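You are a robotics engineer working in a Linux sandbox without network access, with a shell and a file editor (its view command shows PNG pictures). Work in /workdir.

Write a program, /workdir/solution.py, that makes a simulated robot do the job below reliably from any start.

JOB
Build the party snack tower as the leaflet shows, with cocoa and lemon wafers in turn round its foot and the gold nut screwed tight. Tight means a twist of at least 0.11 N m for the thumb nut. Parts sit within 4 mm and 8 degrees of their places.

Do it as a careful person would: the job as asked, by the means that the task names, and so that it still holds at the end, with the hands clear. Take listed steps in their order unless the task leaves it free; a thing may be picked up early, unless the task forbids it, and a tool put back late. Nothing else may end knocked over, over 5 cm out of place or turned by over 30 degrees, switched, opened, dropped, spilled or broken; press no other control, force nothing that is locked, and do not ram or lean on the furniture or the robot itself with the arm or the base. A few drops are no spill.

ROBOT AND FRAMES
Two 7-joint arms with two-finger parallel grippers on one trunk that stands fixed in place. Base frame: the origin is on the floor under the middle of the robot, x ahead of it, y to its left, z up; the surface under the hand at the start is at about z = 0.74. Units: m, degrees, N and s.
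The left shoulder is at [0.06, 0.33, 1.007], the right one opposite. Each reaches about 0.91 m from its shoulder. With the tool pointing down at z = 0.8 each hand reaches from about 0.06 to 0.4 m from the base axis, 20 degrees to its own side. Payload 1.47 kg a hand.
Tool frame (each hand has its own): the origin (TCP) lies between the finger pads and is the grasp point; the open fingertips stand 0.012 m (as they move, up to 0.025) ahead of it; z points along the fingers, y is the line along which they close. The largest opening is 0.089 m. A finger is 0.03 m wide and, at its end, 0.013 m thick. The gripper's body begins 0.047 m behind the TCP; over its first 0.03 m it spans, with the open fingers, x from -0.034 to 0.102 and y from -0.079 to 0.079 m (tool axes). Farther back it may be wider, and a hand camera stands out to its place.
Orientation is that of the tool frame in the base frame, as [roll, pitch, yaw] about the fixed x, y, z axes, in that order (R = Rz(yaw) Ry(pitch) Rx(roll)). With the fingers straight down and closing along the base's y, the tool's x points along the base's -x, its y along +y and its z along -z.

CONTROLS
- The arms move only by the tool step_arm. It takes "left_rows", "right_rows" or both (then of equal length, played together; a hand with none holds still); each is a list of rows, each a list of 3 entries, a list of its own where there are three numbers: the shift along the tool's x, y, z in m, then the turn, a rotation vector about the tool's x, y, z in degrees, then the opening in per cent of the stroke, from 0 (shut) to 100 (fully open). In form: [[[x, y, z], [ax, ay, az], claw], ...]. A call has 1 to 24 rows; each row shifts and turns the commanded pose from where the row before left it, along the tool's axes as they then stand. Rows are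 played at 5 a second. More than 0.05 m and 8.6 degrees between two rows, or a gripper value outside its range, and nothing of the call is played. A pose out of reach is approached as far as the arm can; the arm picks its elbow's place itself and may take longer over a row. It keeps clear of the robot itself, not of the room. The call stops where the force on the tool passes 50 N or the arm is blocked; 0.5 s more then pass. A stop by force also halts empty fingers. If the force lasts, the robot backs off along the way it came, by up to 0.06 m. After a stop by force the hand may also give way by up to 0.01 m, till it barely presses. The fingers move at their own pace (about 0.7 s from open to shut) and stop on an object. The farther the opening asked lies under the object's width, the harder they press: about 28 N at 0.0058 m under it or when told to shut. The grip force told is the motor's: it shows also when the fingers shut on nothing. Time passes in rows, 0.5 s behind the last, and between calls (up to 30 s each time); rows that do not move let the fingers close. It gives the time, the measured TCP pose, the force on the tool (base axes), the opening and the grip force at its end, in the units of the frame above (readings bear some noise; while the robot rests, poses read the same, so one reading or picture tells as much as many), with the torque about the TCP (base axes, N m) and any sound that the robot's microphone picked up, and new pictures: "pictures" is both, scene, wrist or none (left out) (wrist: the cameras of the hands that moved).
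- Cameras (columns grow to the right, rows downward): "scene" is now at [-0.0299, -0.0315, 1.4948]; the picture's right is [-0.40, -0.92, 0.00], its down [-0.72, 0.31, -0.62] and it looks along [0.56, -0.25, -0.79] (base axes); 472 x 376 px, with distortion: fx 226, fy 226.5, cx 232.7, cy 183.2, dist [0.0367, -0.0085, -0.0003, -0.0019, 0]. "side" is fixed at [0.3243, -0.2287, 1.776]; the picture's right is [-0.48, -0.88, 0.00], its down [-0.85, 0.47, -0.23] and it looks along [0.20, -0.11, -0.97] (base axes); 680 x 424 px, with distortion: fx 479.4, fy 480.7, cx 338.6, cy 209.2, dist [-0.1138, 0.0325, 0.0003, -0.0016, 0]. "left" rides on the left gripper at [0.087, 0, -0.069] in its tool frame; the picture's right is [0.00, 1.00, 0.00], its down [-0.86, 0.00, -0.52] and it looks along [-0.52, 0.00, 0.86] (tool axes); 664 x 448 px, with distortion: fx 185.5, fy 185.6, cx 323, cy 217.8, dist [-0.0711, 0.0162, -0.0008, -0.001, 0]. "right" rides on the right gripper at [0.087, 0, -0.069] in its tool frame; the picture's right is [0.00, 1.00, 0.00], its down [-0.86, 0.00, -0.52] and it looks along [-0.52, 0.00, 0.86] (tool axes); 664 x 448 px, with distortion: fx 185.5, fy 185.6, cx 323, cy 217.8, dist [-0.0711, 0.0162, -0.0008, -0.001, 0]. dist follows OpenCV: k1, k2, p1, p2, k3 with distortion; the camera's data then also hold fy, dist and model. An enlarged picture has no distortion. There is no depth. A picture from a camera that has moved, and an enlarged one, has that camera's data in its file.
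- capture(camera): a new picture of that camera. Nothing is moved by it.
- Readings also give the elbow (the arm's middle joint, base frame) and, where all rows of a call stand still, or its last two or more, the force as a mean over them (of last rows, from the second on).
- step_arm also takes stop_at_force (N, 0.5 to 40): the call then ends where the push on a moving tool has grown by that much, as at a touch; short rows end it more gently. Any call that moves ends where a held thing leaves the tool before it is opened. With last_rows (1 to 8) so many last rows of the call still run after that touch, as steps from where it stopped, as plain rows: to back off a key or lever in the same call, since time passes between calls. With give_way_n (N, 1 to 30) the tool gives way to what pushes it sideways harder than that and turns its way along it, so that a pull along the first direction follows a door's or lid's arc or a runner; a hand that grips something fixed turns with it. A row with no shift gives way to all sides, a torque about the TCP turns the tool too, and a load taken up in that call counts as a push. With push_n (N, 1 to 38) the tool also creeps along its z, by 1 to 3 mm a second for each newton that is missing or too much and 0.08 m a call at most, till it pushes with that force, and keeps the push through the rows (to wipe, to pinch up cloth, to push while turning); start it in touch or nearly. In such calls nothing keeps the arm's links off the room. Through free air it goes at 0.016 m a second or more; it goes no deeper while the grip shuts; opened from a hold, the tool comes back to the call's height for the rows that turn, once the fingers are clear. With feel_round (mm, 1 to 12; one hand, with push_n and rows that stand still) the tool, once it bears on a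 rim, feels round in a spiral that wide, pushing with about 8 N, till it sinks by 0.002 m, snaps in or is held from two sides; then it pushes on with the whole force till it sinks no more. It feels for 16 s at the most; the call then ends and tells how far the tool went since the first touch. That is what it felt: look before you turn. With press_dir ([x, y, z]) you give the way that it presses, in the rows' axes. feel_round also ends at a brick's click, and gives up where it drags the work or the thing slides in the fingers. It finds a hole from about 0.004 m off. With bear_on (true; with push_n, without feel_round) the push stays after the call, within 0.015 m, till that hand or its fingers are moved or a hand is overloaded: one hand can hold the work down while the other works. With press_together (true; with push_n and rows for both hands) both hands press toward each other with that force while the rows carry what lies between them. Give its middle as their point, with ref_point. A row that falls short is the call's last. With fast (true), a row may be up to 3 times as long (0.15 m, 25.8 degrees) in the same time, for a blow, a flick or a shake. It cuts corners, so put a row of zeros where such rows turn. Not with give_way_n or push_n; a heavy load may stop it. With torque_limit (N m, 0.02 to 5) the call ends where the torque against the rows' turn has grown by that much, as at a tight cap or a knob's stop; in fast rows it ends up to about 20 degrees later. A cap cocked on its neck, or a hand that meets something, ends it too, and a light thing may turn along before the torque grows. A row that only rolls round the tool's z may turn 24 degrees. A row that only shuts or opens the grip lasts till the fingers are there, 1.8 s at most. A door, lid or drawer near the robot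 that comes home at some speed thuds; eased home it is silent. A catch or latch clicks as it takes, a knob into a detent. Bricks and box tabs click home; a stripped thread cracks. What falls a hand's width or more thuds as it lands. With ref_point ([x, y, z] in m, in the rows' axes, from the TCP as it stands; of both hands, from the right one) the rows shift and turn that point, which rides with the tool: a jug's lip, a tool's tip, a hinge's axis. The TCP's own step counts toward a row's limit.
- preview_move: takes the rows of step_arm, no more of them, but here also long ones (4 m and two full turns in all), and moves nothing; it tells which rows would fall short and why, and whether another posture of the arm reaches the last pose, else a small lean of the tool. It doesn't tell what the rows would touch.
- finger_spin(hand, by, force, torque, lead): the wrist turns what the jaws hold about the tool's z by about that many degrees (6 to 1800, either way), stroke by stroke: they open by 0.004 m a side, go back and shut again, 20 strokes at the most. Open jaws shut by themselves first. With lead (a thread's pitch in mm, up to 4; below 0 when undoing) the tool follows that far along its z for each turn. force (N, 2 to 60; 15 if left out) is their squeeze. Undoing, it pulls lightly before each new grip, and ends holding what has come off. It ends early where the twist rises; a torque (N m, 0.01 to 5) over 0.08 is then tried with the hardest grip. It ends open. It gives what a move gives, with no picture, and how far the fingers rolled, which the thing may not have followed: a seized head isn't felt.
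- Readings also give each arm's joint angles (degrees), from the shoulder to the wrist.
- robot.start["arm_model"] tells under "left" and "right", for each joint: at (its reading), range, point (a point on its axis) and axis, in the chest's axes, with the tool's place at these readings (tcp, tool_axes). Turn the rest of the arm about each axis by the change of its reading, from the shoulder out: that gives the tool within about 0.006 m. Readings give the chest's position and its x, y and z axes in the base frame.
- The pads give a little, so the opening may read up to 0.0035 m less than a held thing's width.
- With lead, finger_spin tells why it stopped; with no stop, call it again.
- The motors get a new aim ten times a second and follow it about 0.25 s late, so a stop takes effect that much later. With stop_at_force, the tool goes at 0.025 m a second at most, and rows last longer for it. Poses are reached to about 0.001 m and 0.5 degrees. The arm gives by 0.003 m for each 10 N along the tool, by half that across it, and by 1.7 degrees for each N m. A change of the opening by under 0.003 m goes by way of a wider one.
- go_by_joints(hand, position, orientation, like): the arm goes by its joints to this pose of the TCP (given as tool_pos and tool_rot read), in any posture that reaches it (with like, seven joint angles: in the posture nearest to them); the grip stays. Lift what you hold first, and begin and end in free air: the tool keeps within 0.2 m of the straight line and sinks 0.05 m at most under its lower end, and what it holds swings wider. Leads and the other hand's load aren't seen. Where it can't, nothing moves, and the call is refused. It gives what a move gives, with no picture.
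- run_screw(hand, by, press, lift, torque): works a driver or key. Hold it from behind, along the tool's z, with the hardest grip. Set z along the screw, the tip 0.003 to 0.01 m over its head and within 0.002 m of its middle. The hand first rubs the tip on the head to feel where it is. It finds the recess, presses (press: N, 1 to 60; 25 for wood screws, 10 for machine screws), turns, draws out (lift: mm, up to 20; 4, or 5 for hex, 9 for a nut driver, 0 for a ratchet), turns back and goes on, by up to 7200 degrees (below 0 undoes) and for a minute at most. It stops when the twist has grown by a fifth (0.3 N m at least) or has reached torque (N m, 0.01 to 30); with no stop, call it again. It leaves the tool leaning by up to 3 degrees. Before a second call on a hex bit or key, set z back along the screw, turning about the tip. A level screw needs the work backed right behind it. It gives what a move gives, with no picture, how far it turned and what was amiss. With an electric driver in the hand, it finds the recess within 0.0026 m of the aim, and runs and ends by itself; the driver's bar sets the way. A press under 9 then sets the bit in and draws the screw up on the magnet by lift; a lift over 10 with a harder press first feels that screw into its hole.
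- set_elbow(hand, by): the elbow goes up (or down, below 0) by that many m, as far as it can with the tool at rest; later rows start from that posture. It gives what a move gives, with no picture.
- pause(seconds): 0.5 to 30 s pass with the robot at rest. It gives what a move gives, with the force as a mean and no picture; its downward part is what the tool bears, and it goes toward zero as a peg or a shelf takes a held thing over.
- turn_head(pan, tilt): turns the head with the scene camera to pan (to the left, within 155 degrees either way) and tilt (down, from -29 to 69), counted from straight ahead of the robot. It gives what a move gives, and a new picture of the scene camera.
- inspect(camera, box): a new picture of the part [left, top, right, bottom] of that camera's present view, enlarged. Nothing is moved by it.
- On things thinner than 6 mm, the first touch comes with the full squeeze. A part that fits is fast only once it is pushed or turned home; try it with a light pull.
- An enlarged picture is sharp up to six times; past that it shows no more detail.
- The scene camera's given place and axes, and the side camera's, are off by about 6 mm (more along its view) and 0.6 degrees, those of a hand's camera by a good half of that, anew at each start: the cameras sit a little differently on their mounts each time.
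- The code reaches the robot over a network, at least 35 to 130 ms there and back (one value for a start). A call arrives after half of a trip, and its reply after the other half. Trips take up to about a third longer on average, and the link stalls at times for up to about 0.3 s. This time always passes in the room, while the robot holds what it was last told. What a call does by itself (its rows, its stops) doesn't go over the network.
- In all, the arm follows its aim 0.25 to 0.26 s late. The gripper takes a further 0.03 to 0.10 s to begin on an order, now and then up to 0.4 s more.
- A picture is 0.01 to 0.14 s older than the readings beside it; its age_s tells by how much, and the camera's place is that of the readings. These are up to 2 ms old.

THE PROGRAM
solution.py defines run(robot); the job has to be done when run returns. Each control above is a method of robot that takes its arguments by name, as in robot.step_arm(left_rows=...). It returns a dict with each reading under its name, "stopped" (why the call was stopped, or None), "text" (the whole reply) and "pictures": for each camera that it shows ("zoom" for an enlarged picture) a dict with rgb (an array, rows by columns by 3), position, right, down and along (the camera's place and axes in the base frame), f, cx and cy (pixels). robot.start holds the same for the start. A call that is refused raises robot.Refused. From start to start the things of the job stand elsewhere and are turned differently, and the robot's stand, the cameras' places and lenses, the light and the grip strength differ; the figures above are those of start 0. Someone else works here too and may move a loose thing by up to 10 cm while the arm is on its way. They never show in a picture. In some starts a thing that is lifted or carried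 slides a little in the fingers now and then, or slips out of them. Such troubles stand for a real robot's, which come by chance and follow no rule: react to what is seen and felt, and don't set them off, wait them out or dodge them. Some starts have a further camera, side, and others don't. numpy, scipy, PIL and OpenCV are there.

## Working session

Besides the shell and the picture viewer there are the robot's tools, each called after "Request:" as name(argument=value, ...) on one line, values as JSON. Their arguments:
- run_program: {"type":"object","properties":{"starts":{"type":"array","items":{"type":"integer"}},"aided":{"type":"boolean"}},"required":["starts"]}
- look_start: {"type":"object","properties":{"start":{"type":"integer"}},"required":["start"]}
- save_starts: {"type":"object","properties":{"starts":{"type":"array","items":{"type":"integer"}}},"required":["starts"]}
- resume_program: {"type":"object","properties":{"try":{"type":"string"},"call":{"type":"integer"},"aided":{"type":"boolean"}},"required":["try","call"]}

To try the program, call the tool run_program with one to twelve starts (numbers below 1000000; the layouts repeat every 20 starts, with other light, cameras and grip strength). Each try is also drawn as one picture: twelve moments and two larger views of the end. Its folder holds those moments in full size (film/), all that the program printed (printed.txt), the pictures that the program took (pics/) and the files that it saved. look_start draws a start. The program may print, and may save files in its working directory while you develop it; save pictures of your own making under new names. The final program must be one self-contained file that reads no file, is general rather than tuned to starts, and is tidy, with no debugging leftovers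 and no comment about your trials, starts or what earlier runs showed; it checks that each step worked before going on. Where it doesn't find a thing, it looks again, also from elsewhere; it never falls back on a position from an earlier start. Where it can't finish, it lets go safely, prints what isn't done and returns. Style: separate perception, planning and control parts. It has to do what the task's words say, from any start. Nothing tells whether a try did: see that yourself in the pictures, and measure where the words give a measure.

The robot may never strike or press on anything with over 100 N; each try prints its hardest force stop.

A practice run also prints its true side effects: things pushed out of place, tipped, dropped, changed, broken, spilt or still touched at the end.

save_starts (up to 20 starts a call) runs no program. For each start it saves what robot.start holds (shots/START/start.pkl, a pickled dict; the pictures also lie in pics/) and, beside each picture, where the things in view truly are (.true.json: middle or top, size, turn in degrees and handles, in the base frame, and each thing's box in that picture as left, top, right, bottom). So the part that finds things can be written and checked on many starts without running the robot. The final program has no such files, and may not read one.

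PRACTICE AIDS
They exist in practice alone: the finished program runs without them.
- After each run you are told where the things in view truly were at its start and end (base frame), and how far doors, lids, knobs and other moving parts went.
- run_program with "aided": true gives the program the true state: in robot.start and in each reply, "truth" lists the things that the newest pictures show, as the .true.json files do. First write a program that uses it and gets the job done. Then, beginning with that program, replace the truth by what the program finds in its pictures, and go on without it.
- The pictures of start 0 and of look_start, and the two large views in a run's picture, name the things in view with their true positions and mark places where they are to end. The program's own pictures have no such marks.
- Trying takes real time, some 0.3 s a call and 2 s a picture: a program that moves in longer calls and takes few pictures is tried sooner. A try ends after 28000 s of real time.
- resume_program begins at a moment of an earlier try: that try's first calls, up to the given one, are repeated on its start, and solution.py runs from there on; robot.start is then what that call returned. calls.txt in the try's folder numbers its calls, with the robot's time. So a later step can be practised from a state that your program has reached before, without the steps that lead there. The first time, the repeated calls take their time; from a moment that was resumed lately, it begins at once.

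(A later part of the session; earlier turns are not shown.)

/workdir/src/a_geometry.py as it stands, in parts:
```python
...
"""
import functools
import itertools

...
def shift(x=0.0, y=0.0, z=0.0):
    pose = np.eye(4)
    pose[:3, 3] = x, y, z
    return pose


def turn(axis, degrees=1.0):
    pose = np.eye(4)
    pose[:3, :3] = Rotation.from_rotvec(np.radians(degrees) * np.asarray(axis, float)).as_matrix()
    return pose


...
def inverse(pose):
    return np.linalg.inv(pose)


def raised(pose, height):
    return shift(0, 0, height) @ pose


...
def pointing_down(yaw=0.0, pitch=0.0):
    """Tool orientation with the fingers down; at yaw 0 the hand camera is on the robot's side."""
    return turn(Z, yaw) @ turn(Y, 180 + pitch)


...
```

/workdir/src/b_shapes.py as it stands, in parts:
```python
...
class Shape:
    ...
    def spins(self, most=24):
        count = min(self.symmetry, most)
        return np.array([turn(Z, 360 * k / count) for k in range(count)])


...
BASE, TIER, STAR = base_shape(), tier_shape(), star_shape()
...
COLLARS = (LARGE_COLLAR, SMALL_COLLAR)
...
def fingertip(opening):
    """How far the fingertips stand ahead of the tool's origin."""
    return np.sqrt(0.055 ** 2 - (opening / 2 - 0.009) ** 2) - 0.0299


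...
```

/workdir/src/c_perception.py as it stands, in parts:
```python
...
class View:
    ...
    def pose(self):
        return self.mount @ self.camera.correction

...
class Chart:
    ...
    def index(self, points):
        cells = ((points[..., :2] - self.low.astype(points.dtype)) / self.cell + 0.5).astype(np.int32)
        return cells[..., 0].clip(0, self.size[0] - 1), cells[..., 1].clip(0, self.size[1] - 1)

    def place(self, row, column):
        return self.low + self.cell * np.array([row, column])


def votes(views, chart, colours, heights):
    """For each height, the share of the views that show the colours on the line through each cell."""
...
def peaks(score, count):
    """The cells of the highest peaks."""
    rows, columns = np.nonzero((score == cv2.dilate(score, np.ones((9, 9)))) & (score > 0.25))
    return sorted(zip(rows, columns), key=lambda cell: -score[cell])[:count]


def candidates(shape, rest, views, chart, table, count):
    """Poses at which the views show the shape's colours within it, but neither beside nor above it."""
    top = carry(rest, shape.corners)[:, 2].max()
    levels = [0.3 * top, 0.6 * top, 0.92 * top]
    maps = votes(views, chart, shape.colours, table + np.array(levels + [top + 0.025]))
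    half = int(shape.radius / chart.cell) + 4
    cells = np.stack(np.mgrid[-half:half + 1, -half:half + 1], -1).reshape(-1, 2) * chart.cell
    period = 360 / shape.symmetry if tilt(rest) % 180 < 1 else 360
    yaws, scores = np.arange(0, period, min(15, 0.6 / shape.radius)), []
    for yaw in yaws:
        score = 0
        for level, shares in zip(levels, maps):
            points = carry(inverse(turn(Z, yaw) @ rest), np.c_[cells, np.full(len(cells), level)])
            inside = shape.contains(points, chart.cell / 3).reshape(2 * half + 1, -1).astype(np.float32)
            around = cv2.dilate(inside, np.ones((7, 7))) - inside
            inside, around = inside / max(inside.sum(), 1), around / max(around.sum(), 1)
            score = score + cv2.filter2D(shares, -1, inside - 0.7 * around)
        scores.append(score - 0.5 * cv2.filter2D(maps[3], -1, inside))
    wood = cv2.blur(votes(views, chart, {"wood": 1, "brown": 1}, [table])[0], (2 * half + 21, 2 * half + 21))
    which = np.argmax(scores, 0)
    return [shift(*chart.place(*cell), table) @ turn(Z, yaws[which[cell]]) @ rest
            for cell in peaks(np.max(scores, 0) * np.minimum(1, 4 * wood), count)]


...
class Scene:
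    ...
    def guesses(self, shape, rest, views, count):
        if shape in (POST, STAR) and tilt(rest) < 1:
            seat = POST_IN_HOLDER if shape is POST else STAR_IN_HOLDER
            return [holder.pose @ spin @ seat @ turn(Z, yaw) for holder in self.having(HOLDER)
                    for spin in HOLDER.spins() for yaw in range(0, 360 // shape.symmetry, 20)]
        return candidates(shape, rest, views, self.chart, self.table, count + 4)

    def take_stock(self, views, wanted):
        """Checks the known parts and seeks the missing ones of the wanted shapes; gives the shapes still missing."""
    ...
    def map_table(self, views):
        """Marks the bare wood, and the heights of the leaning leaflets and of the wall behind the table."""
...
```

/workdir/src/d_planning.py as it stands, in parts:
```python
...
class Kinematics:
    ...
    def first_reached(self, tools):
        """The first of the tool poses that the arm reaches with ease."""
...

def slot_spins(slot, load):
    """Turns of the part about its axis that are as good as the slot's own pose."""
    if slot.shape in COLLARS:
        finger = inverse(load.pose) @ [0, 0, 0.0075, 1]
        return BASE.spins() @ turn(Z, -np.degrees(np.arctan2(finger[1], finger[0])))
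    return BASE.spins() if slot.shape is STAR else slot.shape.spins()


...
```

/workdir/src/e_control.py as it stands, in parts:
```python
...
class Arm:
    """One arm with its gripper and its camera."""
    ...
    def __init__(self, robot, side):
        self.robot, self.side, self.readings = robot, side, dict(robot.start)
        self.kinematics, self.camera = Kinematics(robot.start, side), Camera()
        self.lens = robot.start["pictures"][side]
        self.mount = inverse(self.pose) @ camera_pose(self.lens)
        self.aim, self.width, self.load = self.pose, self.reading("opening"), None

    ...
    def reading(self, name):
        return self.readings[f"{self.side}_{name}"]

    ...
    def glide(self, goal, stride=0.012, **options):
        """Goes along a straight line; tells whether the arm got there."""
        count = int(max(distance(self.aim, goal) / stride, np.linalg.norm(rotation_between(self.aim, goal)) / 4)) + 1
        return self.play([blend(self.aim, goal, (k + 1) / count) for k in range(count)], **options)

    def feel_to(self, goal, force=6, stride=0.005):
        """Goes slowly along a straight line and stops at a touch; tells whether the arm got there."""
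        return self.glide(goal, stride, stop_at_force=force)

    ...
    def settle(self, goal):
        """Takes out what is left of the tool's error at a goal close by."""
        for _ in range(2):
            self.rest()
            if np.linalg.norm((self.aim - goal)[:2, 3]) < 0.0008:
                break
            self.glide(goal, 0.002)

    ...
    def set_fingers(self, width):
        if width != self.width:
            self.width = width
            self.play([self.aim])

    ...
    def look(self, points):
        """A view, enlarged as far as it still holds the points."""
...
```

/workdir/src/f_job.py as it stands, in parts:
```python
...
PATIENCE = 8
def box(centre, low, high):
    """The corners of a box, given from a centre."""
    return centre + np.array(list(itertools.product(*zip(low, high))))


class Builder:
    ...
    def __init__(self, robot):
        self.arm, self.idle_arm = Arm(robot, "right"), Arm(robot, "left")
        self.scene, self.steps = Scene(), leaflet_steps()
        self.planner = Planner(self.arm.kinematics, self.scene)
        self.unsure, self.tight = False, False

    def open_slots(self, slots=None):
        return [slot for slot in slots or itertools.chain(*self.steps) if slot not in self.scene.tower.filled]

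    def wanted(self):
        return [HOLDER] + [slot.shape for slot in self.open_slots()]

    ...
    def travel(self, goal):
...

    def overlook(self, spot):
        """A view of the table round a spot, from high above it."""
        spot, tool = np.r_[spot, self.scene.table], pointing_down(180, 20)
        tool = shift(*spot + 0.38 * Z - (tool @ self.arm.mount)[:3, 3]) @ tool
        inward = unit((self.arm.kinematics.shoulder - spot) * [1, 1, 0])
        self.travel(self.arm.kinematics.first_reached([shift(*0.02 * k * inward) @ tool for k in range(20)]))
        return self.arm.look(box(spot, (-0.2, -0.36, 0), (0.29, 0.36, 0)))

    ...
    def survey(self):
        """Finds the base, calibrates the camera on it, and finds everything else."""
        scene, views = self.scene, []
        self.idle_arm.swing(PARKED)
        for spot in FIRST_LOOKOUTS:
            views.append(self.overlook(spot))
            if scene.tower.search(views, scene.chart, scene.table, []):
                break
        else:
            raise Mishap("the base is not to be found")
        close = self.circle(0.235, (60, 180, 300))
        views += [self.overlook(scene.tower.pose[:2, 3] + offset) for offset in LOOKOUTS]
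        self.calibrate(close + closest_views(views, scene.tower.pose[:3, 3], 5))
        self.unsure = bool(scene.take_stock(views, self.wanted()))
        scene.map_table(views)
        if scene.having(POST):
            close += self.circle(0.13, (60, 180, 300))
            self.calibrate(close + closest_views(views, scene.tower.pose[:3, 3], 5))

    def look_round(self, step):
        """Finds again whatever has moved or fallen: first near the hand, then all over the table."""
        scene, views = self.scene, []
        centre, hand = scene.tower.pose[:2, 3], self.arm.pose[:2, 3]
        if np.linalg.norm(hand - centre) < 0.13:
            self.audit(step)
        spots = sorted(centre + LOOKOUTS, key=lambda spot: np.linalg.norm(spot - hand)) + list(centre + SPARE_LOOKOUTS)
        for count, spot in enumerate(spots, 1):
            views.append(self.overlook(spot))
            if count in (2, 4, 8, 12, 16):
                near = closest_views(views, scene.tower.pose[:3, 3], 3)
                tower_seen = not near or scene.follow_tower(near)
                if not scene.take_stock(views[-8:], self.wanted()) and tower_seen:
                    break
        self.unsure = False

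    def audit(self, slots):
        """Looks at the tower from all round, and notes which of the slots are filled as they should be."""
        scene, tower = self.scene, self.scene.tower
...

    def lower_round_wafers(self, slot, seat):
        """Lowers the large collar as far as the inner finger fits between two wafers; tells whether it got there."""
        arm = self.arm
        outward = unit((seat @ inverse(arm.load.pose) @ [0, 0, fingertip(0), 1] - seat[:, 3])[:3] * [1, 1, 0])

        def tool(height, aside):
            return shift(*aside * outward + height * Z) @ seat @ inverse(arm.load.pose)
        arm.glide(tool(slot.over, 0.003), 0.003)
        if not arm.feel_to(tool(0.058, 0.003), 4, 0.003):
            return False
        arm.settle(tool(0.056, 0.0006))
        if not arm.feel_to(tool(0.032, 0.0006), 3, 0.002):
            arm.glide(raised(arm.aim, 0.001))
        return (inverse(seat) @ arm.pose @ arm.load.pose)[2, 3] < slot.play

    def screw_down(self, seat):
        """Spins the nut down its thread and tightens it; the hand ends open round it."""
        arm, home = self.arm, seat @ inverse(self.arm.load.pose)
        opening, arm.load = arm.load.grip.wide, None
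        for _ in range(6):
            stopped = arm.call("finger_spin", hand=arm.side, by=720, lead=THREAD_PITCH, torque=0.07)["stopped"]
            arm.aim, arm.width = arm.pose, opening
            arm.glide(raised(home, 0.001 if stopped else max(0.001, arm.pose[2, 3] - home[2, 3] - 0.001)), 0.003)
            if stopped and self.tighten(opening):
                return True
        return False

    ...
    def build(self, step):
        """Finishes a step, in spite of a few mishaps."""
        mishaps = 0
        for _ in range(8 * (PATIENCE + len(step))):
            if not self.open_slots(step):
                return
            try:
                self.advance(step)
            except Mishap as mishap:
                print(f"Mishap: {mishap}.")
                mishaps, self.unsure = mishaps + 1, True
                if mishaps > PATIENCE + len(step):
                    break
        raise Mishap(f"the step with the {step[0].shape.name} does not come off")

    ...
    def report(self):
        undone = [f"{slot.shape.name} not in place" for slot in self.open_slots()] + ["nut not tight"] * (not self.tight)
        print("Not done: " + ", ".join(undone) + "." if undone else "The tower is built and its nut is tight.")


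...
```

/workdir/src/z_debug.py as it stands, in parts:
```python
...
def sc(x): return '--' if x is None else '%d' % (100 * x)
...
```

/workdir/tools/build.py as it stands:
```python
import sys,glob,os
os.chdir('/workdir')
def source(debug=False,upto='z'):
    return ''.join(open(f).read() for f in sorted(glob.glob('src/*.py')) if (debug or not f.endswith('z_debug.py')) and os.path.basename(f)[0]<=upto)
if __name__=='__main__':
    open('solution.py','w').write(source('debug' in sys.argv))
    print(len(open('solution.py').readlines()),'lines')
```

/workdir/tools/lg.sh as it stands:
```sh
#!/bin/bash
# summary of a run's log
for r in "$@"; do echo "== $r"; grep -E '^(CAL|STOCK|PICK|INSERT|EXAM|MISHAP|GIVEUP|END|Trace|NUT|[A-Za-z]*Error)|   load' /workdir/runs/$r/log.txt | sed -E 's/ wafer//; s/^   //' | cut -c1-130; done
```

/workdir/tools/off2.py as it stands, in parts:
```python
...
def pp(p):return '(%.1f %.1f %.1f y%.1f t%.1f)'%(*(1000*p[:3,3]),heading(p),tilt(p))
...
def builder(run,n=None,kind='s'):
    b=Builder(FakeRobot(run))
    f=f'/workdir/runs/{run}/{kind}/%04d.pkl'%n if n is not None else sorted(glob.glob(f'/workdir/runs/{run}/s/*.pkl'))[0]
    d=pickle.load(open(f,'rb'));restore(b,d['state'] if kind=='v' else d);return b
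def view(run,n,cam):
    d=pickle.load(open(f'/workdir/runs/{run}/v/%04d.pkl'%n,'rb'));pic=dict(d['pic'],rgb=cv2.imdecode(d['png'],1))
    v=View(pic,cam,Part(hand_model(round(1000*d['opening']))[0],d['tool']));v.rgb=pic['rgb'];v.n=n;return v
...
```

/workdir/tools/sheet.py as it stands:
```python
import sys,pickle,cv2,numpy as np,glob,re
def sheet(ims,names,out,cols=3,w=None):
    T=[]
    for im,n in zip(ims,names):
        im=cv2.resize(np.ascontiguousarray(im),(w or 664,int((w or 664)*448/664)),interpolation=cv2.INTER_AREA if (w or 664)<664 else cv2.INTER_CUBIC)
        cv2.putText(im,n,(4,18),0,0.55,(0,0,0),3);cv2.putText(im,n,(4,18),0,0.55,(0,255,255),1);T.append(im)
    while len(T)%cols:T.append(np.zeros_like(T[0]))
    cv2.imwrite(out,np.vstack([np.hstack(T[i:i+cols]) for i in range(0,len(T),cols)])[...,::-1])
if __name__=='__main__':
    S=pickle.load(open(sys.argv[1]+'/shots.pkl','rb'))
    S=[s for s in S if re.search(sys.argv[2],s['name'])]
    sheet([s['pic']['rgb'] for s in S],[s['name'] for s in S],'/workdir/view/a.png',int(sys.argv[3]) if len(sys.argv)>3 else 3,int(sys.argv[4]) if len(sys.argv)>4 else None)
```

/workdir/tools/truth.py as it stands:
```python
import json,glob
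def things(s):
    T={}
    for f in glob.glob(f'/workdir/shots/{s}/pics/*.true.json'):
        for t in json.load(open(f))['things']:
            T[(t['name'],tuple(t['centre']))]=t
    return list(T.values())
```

View /workdir/start0/pics/000_side.png

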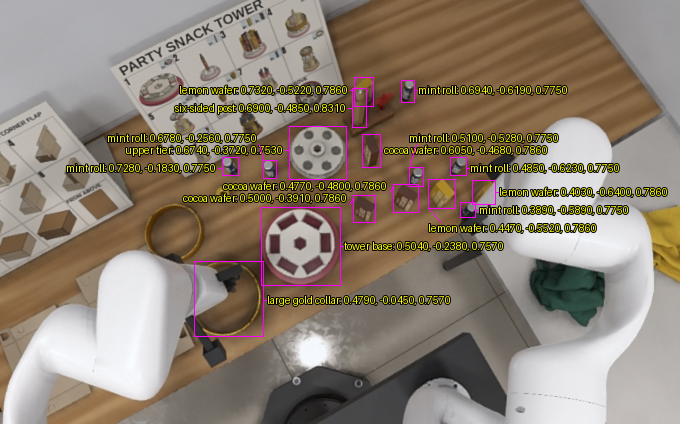

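```bash
cd /workdir && tools/lg.sh 017_start0 | head -70; ls view pics 2>/dev/null | head -40
```

```text
== 017_start0
CAL 8 [0.7 -0.3 2.7] [-0.35 -0.09 -0.24] (504.0 -238.2 739.9 y32.5 t0.0)
STOCK missing ['upper tier']
CAL 11 [0.5 -0.8 2.9] [-0.42 -0.07 -0.23] (504.0 -238.2 739.5 y32.5 t0.0)
EXAM post not seen
STOCK missing []
PICK post (690.3 -485.2 744.4 y-29.0 t0.0) tool (690.3 -485.2 877.9 y-149.0 t180.0) w 0.024 True 1.0s
load 60 moved [-0.3 0.2 -0.1] [0.3 -0.1 -0.0]
load 66 moved [0.6 0.5 0.3] [0.0 0.2 0.0]
INSERT post True calls 4 [-1.1 -0.3 0.8]
EXAM post True [-0.3 -0.6 -0.3] tilt 0.8
PICK cocoa (477.2 -479.6 739.9 y24.8 t0.0) tool (472.3 -469.0 833.4 y114.8 t165.0) w 0.04 True 3.3s
load 80 moved [0.2 -0.0 0.3] [0.0 -0.1 -0.1]
load 78 moved [0.1 0.3 -0.0] [0.1 0.0 -0.3]
INSERT cocoa True calls 6 [0.7 -0.7 0.2]
EXAM cocoa True [-0.2 0.0 0.5] tilt 0.2
PICK cocoa (499.8 -390.9 739.9 y30.2 t0.0) tool (505.6 -401.0 833.4 y-59.8 t165.0) w 0.04 True 2.1s
load 82 moved [-1.1 0.6 0.3] [0.1 -0.2 -0.1]
load 82 moved [-0.1 0.1 0.6] [0.1 0.1 -0.1]
INSERT cocoa True calls 4 [-0.3 -0.5 -0.1]
EXAM cocoa True [0.0 0.2 -0.1] tilt 1.1
PICK cocoa (605.0 -468.6 739.9 y-9.5 t0.0) tool (603.1 -480.1 833.4 y-99.5 t165.0) w 0.04 True 1.4s
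load 77 moved [-0.1 0.2 0.2] [0.1 -0.1 -0.1]
load 86 moved [-0.2 0.3 0.1] [0.1 -0.2 -0.3]
INSERT cocoa True calls 4 [-0.8 -0.2 0.2]
EXAM cocoa True [-0.9 0.5 -1.3] tilt 1.0
PICK lemon (447.1 -552.1 739.9 y9.5 t0.0) tool (445.8 -544.2 833.9 y-80.5 t180.0) w 0.04 True 1.4s
load 85 moved [-0.4 0.0 0.7] [-0.1 0.2 -0.1]
load 86 moved [-0.2 -0.0 -0.2] [0.0 -0.0 0.1]
INSERT lemon True calls 7 [0.4 -0.4 -0.2]
EXAM lemon True [-0.2 0.1 0.8] tilt 0.9
PICK lemon (403.1 -640.4 739.9 y112.4 t0.0) tool (395.7 -643.4 833.9 y22.4 t180.0) w 0.04 True 0.8s
load 80 moved [-0.2 0.2 0.1] [0.0 -0.1 -0.1]
load 75 moved [0.4 0.1 -0.1] [-0.1 0.0 -0.1]
INSERT lemon True calls 7 [-0.7 0.4 0.6]
EXAM lemon True [0.7 0.1 0.5] tilt 1.4
PICK lemon (731.3 -522.1 739.9 y106.0 t0.0) tool (720.1 -525.3 833.4 y-164.0 t165.0) w 0.04 True 0.4s
load 82 moved [-0.6 0.4 -0.2] [0.1 -0.2 -0.0]
load 82 moved [0.3 0.1 0.6] [-0.1 -0.1 0.0]
INSERT lemon True calls 6 [0.8 -0.4 0.1]
EXAM lemon True [-0.3 0.7 0.3] tilt 1.1
PICK large collar (479.4 -45.3 739.9 y-1.6 t0.0) tool (522.3 -107.7 789.0 y28.4 t161.0) w 0.002 True 0.7s
load 36 moved [0.0 0.0 0.0] [0.0 0.0 0.0]
load 34 moved [0.0 0.0 0.0] [0.0 0.0 0.0]
INSERT large collar True calls 6 [0.2 -1.0 32.7]
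EXAM large collar False [-1.3 -1.3 10.4] tilt 8.5
EXAM large collar not seen
MISHAP #286 the large collar does not sit right
EXAM large collar not seen
STOCK missing ['large collar']
STOCK missing ['large collar']
STOCK missing ['large collar']
STOCK missing ['large collar']
STOCK missing ['large collar']
MISHAP #343 no large collar is to be found
STOCK missing ['large collar']
STOCK missing ['large collar']
STOCK missing ['large collar']
STOCK missing ['large collar']
STOCK missing ['large collar']
MISHAP #391 no large collar is to be found
STOCK missing ['large collar']
STOCK missing ['large collar']
STOCK missing ['large collar']
STOCK missing ['large collar']
STOCK missing ['large collar']
MISHAP #439 no large collar is to be found
STOCK missing ['large collar']
STOCK missing ['large collar']
STOCK missing ['large collar']
pics:

view:
a.png
cal0.pkl
cal1.pkl
det0.pkl
det1.pkl
det10.pkl
det13.pkl
det2.pkl
det3.pkl
det4.pkl
det5.pkl
det6.pkl
det7.pkl
det8.pkl
det9.pkl
m_scene_0.png
m_scene_1.png
m_scene_2.png
m_scene_3.png
m_side_0.png
m_side_1.png
m_side_2.png
m_side_3.png
map0.npy
map1.npy
map10.npy
map13.npy
map2.npy
map3.npy
map4.npy
map5.npy
map6.npy
map7.npy
map8.npy
map9.npy
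nut.png
post.png
```

```bash
cd /workdir && grep -n -E 'fits|look|CAL|STOCK' runs/017_start0/log.txt | head -50 | cut -c1-150
```

```text
4:  look #4 f258
13:  look #7 f363
16:  look #10 f411
19:  look #13 f361
22:  look #16 f258
25:  look #19 f256
28:  look #22 f257
31:  look #25 f258
34:  look #28 f256
37:  look #31 f256
40:  look #34 f258
43:  look #37 f256
44:CAL 8 [0.7 -0.3 2.7] [-0.35 -0.09 -0.24] (504.0 -238.2 739.9 y32.5 t0.0)
46:   fits upper tier 7 6 6 6 5 (992.2 -691.8 739.9 y0.3 t0.0)
47:   fits large collar 79 9 9 9 (479.4 -44.9 739.9 y-1.6 t0.0)
48:   fits small collar 79 7 6 3 3 (659.2 -8.5 739.9 y-0.2 t0.0)
49:   fits lemon wafer 78 77 76 18 16 11 11 (732.0 -521.8 739.9 y104.9 t0.0)
50:   fits cocoa wafer 81 80 79 19 16 (499.7 -390.7 739.9 y29.9 t0.0)
51:   fits mint roll 79 78 78 77 73 70 30 25 22 (693.7 -618.9 739.9 y-0.4 t0.0)
52:   fits nut 73 27 16 12 11 (681.7 -141.6 739.9 y-0.6 t0.0)
53:   fits holder 52 (690.5 -531.8 739.9 y90.2 t0.0)
54:   fits star 67 36 33 32 30 28 26 25 20 (690.4 -550.2 744.4 y-89.9 t0.0)
55:   fits post 67 67 67 (690.1 -485.1 744.4 y-30.1 t0.0)
56:STOCK missing ['upper tier']
59:  look #40 f254
62:  look #43 f362
65:  look #46 f253
66:CAL 11 [0.5 -0.8 2.9] [-0.42 -0.07 -0.23] (504.0 -238.2 739.5 y32.5 t0.0)
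70:  look #49 f416
73:  look #52 f418
76:  look #55 f417
78:   fits post 8 8 7 (509.1 -240.8 760.4 y34.0 t4.5)
82:  look #58 f257
85:  look #61 f257
88:   fits upper tier 65 24 (674.1 -372.3 739.5 y30.0 t0.0)
89:STOCK missing []
95:  look #65 f254
104:  look #72 f244
110:  look #76 f281
122:  look #84 f268
124:   fits post 63 46 42 (504.2 -239.9 751.2 y30.3 t0.9)
133:  look #90 f248
143:  look #98 f245
150:  look #103 f331
164:  look #113 f259
166:   fits cocoa wafer 84 55 46 (479.0 -285.8 751.9 y-27.5 t0.2)
174:  look #118 f245
184:  look #126 f244
191:  look #131 f332
203:  look #139 f258
```

```bash
cd /workdir && export OMP_NUM_THREADS=1 && cat > tools/t16.py <<'E'
from off2 import *
run='017_start0'
b=builder(run); cam=b.arm.camera; sc=b.scene
views=[view(run,n,cam) for n in (4,16,19,22,25,28,31,34,37)]
poses=candidates(TIER,TIER.rests[0],views,sc.chart,sc.table,12)
for p in poses: print(pp(p))
w=votes(views,sc.chart,TIER.colours,[sc.table+.015])[0]
wood=votes(views,sc.chart,{"wood":1,"brown":1},[sc.table])[0]
cv2.imwrite('/workdir/view/a.png',np.hstack([np.uint8(255*w.clip(0,1))[::-1,::-1],np.uint8(255*wood.clip(0,1))[::-1,::-1]]))
E
cd tools && python3 t16.py
```

```text
(992.0 -832.0 739.5 y0.0 t0.0)
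(992.0 -853.0 739.5 y0.0 t0.0)
(992.0 -733.0 739.5 y0.0 t0.0)
(992.0 -754.0 739.5 y0.0 t0.0)
(992.0 -778.0 739.5 y0.0 t0.0)
(992.0 -691.0 739.5 y0.0 t0.0)
(674.0 -373.0 739.5 y9.2 t0.0)
(992.0 -664.0 739.5 y0.0 t0.0)
(989.0 -565.0 739.5 y0.0 t0.0)
(992.0 -589.0 739.5 y0.0 t0.0)
(992.0 -964.0 739.5 y0.0 t0.0)
(992.0 -1000.0 739.5 y0.0 t0.0)
```

View /workdir/view/a.png

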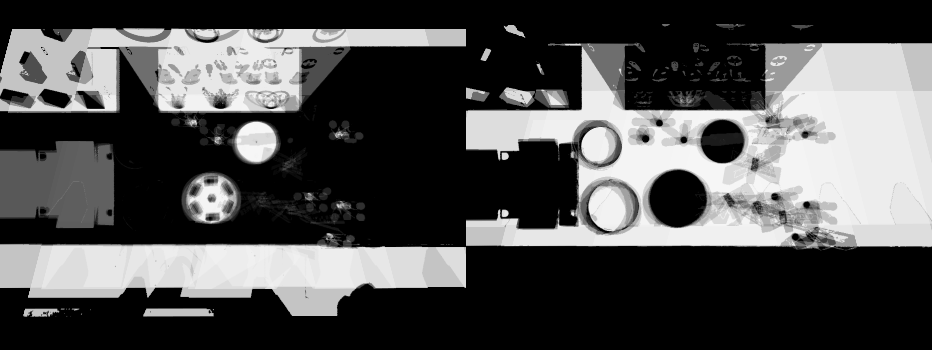

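```bash
cd /workdir && python3 - <<'E'
import re
def sub(path, old, new, count=1):
    s=open(path).read()
    assert s.count(old)>=1, (path, old)
    if count==1: assert s.count(old)==1, (path, old, s.count(old))
    open(path,'w').write(s.replace(old,new))
C,P,K,J='src/c_perception.py','src/d_planning.py','src/e_control.py','src/f_job.py'
sub(C,'''def candidates(shape, rest, views, chart, table, count):
    """Poses at which the views show the shape's colours within it, but neither beside nor above it."""''',
'''def candidates(shape, rest, views, chart, table, field, count):
    """Poses on the field at which the views show the shape's colours within it, but neither beside nor above it."""''')
sub(C,'''    wood = cv2.blur(votes(views, chart, {"wood": 1, "brown": 1}, [table])[0], (2 * half + 21, 2 * half + 21))
    which = np.argmax(scores, 0)
    return [shift(*chart.place(*cell), table) @ turn(Z, yaws[which[cell]]) @ rest
            for cell in peaks(np.max(scores, 0) * np.minimum(1, 4 * wood), count)]''',
'''    which = np.argmax(scores, 0)
    return [shift(*chart.place(*cell), table) @ turn(Z, yaws[which[cell]]) @ rest
            for cell in peaks(np.max(scores, 0) * field, count)]''')
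sub(C,'''        return candidates(shape, rest, views, self.chart, self.table, count + 4)''',
'''        field = (self.backdrop < 0.03) & np.logical_or.accumulate(self.bare.sum(1) > 15)[:, None]
        return candidates(shape, rest, views, self.chart, self.table, field, count + 4)''')
sub(J,'''        self.unsure = bool(scene.take_stock(views, self.wanted()))
        scene.map_table(views)
''','''        scene.map_table(views)
        self.unsure = bool(scene.take_stock(views, self.wanted()))
''')
sub(P,'''def slot_spins(slot, load):
    """Turns of the part about its axis that are as good as the slot's own pose."""
    if slot.shape in COLLARS:
        finger = inverse(load.pose) @ [0, 0, 0.0075, 1]
        return BASE.spins() @ turn(Z, -np.degrees(np.arctan2(finger[1], finger[0])))
''','''def finger_bearing(load, depth=0.016):
    """In which direction from a held collar's middle the fingers are, at a depth behind their tips."""
    finger = inverse(load.pose) @ [0, 0, fingertip(0) - depth, 1]
    return np.degrees(np.arctan2(finger[1], finger[0]))


def slot_spins(slot, load):
    """Turns of the part about its axis that are as good as the slot's own pose."""
    if slot.shape in COLLARS:
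        return BASE.spins() @ turn(Z, -finger_bearing(load))
''')
s=open(J).read()
a=s.index('    def lower_round_wafers'); b=s.index('    def screw_down')
s=s[:a]+'''    def lower_round_wafers(self, slot, seat):
        """Lowers the large collar with the slanting inner finger in a gap between wafers; tells whether it went."""
        arm, load = self.arm, self.arm.load
        gap = seat @ turn(Z, finger_bearing(load))

        def tool(height, outward):
            bearing = finger_bearing(load, 0.0035 + max(0.066 - height, 0.007) / 2)
            return gap @ shift(outward, 0, height) @ turn(Z, -bearing) @ inverse(load.pose)
        arm.glide(tool(slot.over, 0.0025), 0.003)
        arm.settle(tool(slot.over, 0.0025))
        for height, outward in ((0.058, 0.0025), (0.05, 0.0015), (0.042, 0.0004)):
            if not arm.feel_to(tool(height, outward), 3, 0.002):
                arm.glide(raised(arm.aim, 0.001))
                break
        return (inverse(seat) @ arm.pose @ load.pose)[2, 3] < slot.play

'''+s[b:]
open(J,'w').write(s)
sub(J,'''    def overlook(self, spot):''','''    def view_from(self, lookout, points):
        """A view of the points from a tool pose in free air, with the fingers opened out of the way."""
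        self.travel(lookout)
        self.arm.set_fingers(Arm.STROKE)
        return self.arm.look(points)

    def overlook(self, spot):''')
sub(J,'''        self.travel(self.arm.kinematics.first_reached([shift(*0.02 * k * inward) @ tool for k in range(20)]))
        return self.arm.look(box(spot, (-0.2, -0.36, 0), (0.29, 0.36, 0)))''',
'''        lookout = self.arm.kinematics.first_reached([shift(*0.02 * k * inward) @ tool for k in range(20)])
        return self.view_from(lookout, box(spot, (-0.2, -0.36, 0), (0.29, 0.36, 0)))''')
sub(J,'''        for yaw in yaws:
            try:
                self.travel(self.arm.kinematics.first_reached(
                    [shift(*centre + height * Z) @ pointing_down(yaw) @ shift(aside)]))
            except Mishap:
                continue
            views.append(self.arm.look(box(centre, (-0.1, -0.1, 0), (0.1, 0.1, self.scene.tower.top - centre[2]))))
        return views''','''        points = box(centre, (-0.1, -0.1, 0), (0.1, 0.1, self.scene.tower.top - centre[2]))
        for yaw in yaws:
            lookout = shift(*centre + height * Z) @ pointing_down(yaw) @ shift(aside)
            with contextlib.suppress(Mishap):
                views.append(self.view_from(self.arm.kinematics.first_reached([lookout]), points))
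        return views''')
sub('src/a_geometry.py','import functools\n','import collections\nimport contextlib\nimport functools\n')
sub(K,'''self.aim, self.width, self.load = self.pose, self.reading("opening"), None''','''self.aim, self.width, self.load = self.pose, self.STROKE, None''')
sub(J,'''        self.unsure, self.tight = False, False
''','''        self.unsure, self.tight, self.vain_searches = False, False, 0
''')
sub(J,'''                if not scene.take_stock(views[-8:], self.wanted()) and tower_seen:
                    break
        self.unsure = False
''','''                if not scene.take_stock(views[-8:], self.wanted()) and tower_seen:
                    break
        else:
            self.vain_searches += 1
        self.unsure = False
''')
sub(J,'''                if mishaps > PATIENCE + len(step):''','''                if mishaps > PATIENCE + len(step) or self.vain_searches > 2:''')
sub(J,'''        undone = [f"{slot.shape.name} not in place" for slot in self.open_slots()] + ["nut not tight"] * (not self.tight)
''','''        missing = collections.Counter(slot.shape.name for slot in self.open_slots())
        undone = [f"{count} x {name} not in place" for name, count in missing.items()]
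        undone += ["nut not tight"] * (not self.tight)
''')
E
sed -i 's/candidates(TIER,TIER.rests\[0\],views,sc.chart,sc.table,12)/sc.guesses(TIER,TIER.rests[0],views,3)/' tools/t16.py
export OMP_NUM_THREADS=1; cd tools && python3 t16.py; cd .. && python3 tools/build.py debug && cat dev/cfg.json
```

```text
(674.0 -373.0 739.5 y9.2 t0.0)
(479.0 -223.0 739.5 y0.0 t0.0)
(527.0 -223.0 739.5 y0.0 t0.0)
(503.0 -268.0 739.5 y0.0 t0.0)
(527.0 -253.0 739.5 y0.0 t0.0)
(974.0 -511.0 739.5 y27.7 t0.0)
(974.0 -604.0 739.5 y37.0 t0.0)
1758 lines
{}
```

Request:
run_program(starts=[0,9,15])

```text
start 0: the program ran to its end; ended at 1890 s after 954 calls; force stops 0; side effects: none; picture: runs/018_start0/film.png
truly, at the start (base frame, m): tower base middle [0.504, -0.238, 0.757], turned -87.0 degrees; six-sided post middle [0.69, -0.485, 0.831], turned -90.0 degrees; cocoa wafer middle [0.5, -0.391, 0.786], turned 31.0 degrees; lemon wafer middle [0.447, -0.552, 0.786], turned -171.0 degrees; cocoa wafer middle [0.477, -0.48, 0.786], turned -154.0 degrees; lemon wafer middle [0.403, -0.64, 0.786], turned -67.0 degrees; cocoa wafer middle [0.605, -0.468, 0.786], turned -10.0 degrees; lemon wafer middle [0.732, -0.522, 0.786], turned -75.0 degrees; upper tier middle [0.674, -0.372, 0.753], turned -90.0 degrees; mint roll middle [0.389, -0.589, 0.775], turned 173.0 degrees; mint roll middle [0.728, -0.183, 0.775], turned -74.0 degrees; mint roll middle [0.678, -0.256, 0.775], turned 145.0 degrees; mint roll middle [0.485, -0.623, 0.775], turned -52.0 degrees; mint roll middle [0.694, -0.619, 0.775], turned -68.0 degrees; mint roll middle [0.51, -0.528, 0.775], turned -37.0 degrees; large gold collar middle [0.479, -0.045, 0.757], turned -82.0 degrees
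truly, at the end (base frame, m): tower base middle [0.503, -0.238, 0.757], turned -88.0 degrees; six-sided post middle [0.503, -0.238, 0.838], turned -28.0 degrees; cocoa wafer middle [0.528, -0.189, 0.798], turned 152.0 degrees; lemon wafer middle [0.474, -0.192, 0.798], turned -148.0 degrees; cocoa wafer middle [0.532, -0.284, 0.798], turned 32.0 degrees; lemon wafer middle [0.478, -0.284, 0.798], turned -28.0 degrees; cocoa wafer middle [0.45, -0.24, 0.798], turned 91.0 degrees; lemon wafer middle [0.558, -0.236, 0.798], turned 92.0 degrees; upper tier middle [0.503, -0.238, 0.9], turned -148.0 degrees; mint roll middle [0.523, -0.201, 0.927], turned 25.0 degrees; mint roll middle [0.461, -0.24, 0.927], turned 62.0 degrees; mint roll middle [0.526, -0.274, 0.927], turned -107.0 degrees; mint roll middle [0.483, -0.275, 0.927], turned 11.0 degrees; mint roll middle [0.546, -0.236, 0.927], turned -171.0 degrees; mint roll middle [0.481, -0.203, 0.927], turned 87.0 degrees; large gold collar middle [0.503, -0.238, 0.769], turned -54.0 degrees
Mishap: the large collar does not go in.
Mishap: the tower is not to be seen.
Mishap: the mint roll does not go in.
Mishap: the mint roll does not go in.
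Mishap: the tower is not to be seen.
Mishap: the tower is not to be seen.
Mishap: the star does not sit right.
Mishap: no star is to be found.
Mishap: no star is to be found.
Mishap: no star is to be found.
Giving up the step with the star does not come off
Not done: 1 x star not in place.

start 9: the program ran to its end; ended at 1646 s after 797 calls; force stops 0; side effects: none; picture: runs/018_start9/film.png
truly, at the start (base frame, m): tower base middle [0.357, -0.133, 0.757], turned -94.0 degrees; six-sided post middle [0.54, -0.385, 0.831], turned -90.0 degrees; cocoa wafer middle [0.428, -0.342, 0.786], turned -176.0 degrees; lemon wafer middle [0.263, -0.537, 0.786], turned 106.0 degrees; cocoa wafer middle [0.432, -0.483, 0.786], turned -134.0 degrees; lemon wafer middle [0.282, -0.438, 0.786], turned -6.0 degrees; cocoa wafer middle [0.347, -0.279, 0.786], turned 122.0 degrees; lemon wafer middle [0.264, -0.366, 0.786], turned -51.0 degrees; upper tier middle [0.528, -0.22, 0.753], turned -89.0 degrees; mint roll middle [0.287, -0.292, 0.775], turned -157.0 degrees; mint roll middle [0.425, -0.287, 0.775], turned 68.0 degrees; mint roll middle [0.51, -0.528, 0.775], turned -133.0 degrees; mint roll middle [0.603, -0.435, 0.775], turned 37.0 degrees; mint roll middle [0.328, -0.395, 0.775], turned -163.0 degrees; mint roll middle [0.463, -0.393, 0.775], turned 23.0 degrees; large gold collar middle [0.344, 0.075, 0.757], turned -100.0 degrees
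truly, at the end (base frame, m): tower base middle [0.356, -0.133, 0.757], turned -94.0 degrees; six-sided post middle [0.355, -0.134, 0.838], turned 24.0 degrees; cocoa wafer middle [0.41, -0.137, 0.798], turned 86.0 degrees; lemon wafer middle [0.302, -0.129, 0.798], turned -94.0 degrees; cocoa wafer middle [0.325, -0.177, 0.798], turned 146.0 degrees; lemon wafer middle [0.378, -0.182, 0.798], turned 26.0 degrees; cocoa wafer middle [0.332, -0.085, 0.798], turned -154.0 degrees; lemon wafer middle [0.387, -0.089, 0.798], turned -34.0 degrees; upper tier middle [0.355, -0.134, 0.9], turned 141.0 degrees; mint roll middle [0.287, -0.292, 0.775], turned -157.0 degrees; mint roll middle [0.51, -0.308, 0.75], turned -166.0 degrees; mint roll middle [0.371, -0.173, 0.927], turned 128.0 degrees; mint roll middle [0.44, -0.655, 0.775], turned -113.0 degrees; mint roll middle [0.328, -0.395, 0.775], turned -163.0 degrees; mint roll middle [0.315, -0.127, 0.927], turned 162.0 degrees; large gold collar middle [0.355, -0.134, 0.769], turned -176.0 degrees
Mishap: the large collar does not go in.
Mishap: the large collar does not go in.
Mishap: the large collar is not in the fingers.
Mishap: the arm stopped on its way: stopped (right hand): the held thing left the tool; the commanded pose is now the measured one.
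Mishap: the large collar does not go in.
Mishap: the nut is not in the fingers.
Mishap: the tower is not to be seen.
Mishap: the tower is not to be seen.
Mishap: the tower is not to be seen.
Mishap: the tower is not to be seen.
Mishap: the tower is not to be seen.
Mishap: the tower is not to be seen.
Mishap: the tower is not to be seen.
Mishap: the tower is not to be seen.
Mishap: the tower is not to be seen.
Mishap: the tower is not to be seen.
Mishap: the tower is not to be seen.
Mishap: the mint roll does not go in.
Mishap: the mint roll is not in the fingers.
Mishap: the tower is not to be seen.
Mishap: the tower is not to be seen.
Giving up the step with the mint roll does not come off
Not done: 4 x mint roll not in place, 1 x small collar not in place, 1 x star not in place.

start 15: the program ran to its end; ended at 1254 s after 671 calls; force stops 0; side effects: pressed on the robot itself with the arm or base; picture: runs/018_start15/film.png
truly, at the start (base frame, m): tower base middle [0.329, -0.15, 0.757], turned -176.0 degrees; six-sided post middle [0.54, -0.385, 0.831], turned -90.0 degrees; cocoa wafer middle [0.461, -0.472, 0.786], turned -96.0 degrees; lemon wafer middle [0.295, -0.395, 0.786], turned 18.0 degrees; cocoa wafer middle [0.385, -0.384, 0.786], turned 21.0 degrees; lemon wafer middle [0.425, -0.534, 0.786], turned 107.0 degrees; cocoa wafer middle [0.268, -0.518, 0.786], turned -141.0 degrees; lemon wafer middle [0.27, -0.28, 0.786], turned 160.0 degrees; upper tier middle [0.535, -0.255, 0.753], turned -90.0 degrees; mint roll middle [0.36, -0.453, 0.775], turned -21.0 degrees; mint roll middle [0.484, -0.607, 0.775], turned -47.0 degrees; mint roll middle [0.392, -0.332, 0.775], turned -20.0 degrees; mint roll middle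 [0.577, -0.355, 0.775], turned 165.0 degrees; mint roll middle [0.311, -0.337, 0.775], turned -148.0 degrees; mint roll middle [0.495, -0.146, 0.775], turned 126.0 degrees; large gold collar middle [0.309, 0.06, 0.757], turned -63.0 degrees
truly, at the end (base frame, m): tower base middle [0.436, -0.154, 0.757], turned 143.0 degrees; six-sided post middle [0.556, -0.253, 0.828], turned 152.0 degrees; cocoa wafer middle [0.382, -0.148, 0.798], turned -97.0 degrees; lemon wafer middle [0.489, -0.16, 0.798], turned 83.0 degrees; cocoa wafer middle [0.468, -0.111, 0.798], turned 143.0 degrees; lemon wafer middle [0.403, -0.198, 0.798], turned 144.0 degrees; cocoa wafer middle [0.457, -0.204, 0.798], turned 23.0 degrees; lemon wafer middle [0.415, -0.105, 0.798], turned -157.0 degrees; upper tier middle [0.533, -0.297, 0.784], turned 151.0 degrees; mint roll middle [0.36, -0.453, 0.775], turned -21.0 degrees; mint roll middle [0.484, -0.607, 0.775], turned -47.0 degrees; mint roll middle [0.392, -0.332, 0.775], turned -20.0 degrees; mint roll middle [0.577, -0.355, 0.775], turned 165.0 degrees; mint roll middle [0.311, -0.337, 0.775], turned -148.0 degrees; mint roll middle [0.53, -0.159, 0.775], turned 180.0 degrees; large gold collar middle [0.437, -0.154, 0.769], turned -43.0 degrees
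Mishap: the large collar does not go in.
Mishap: the nut does not sit right.
Mishap: the tower is not to be seen.
Mishap: the tower is not to be seen.
Mishap: the nut is not in the fingers.
Mishap: no nut is to be found.
Mishap: no nut is to be found.
Mishap: no nut is to be found.
Giving up the step with the nut does not come off
Not done: 1 x nut not in place, 6 x mint roll not in place, 1 x small collar not in place, 1 x star not in place, nut not tight.
```

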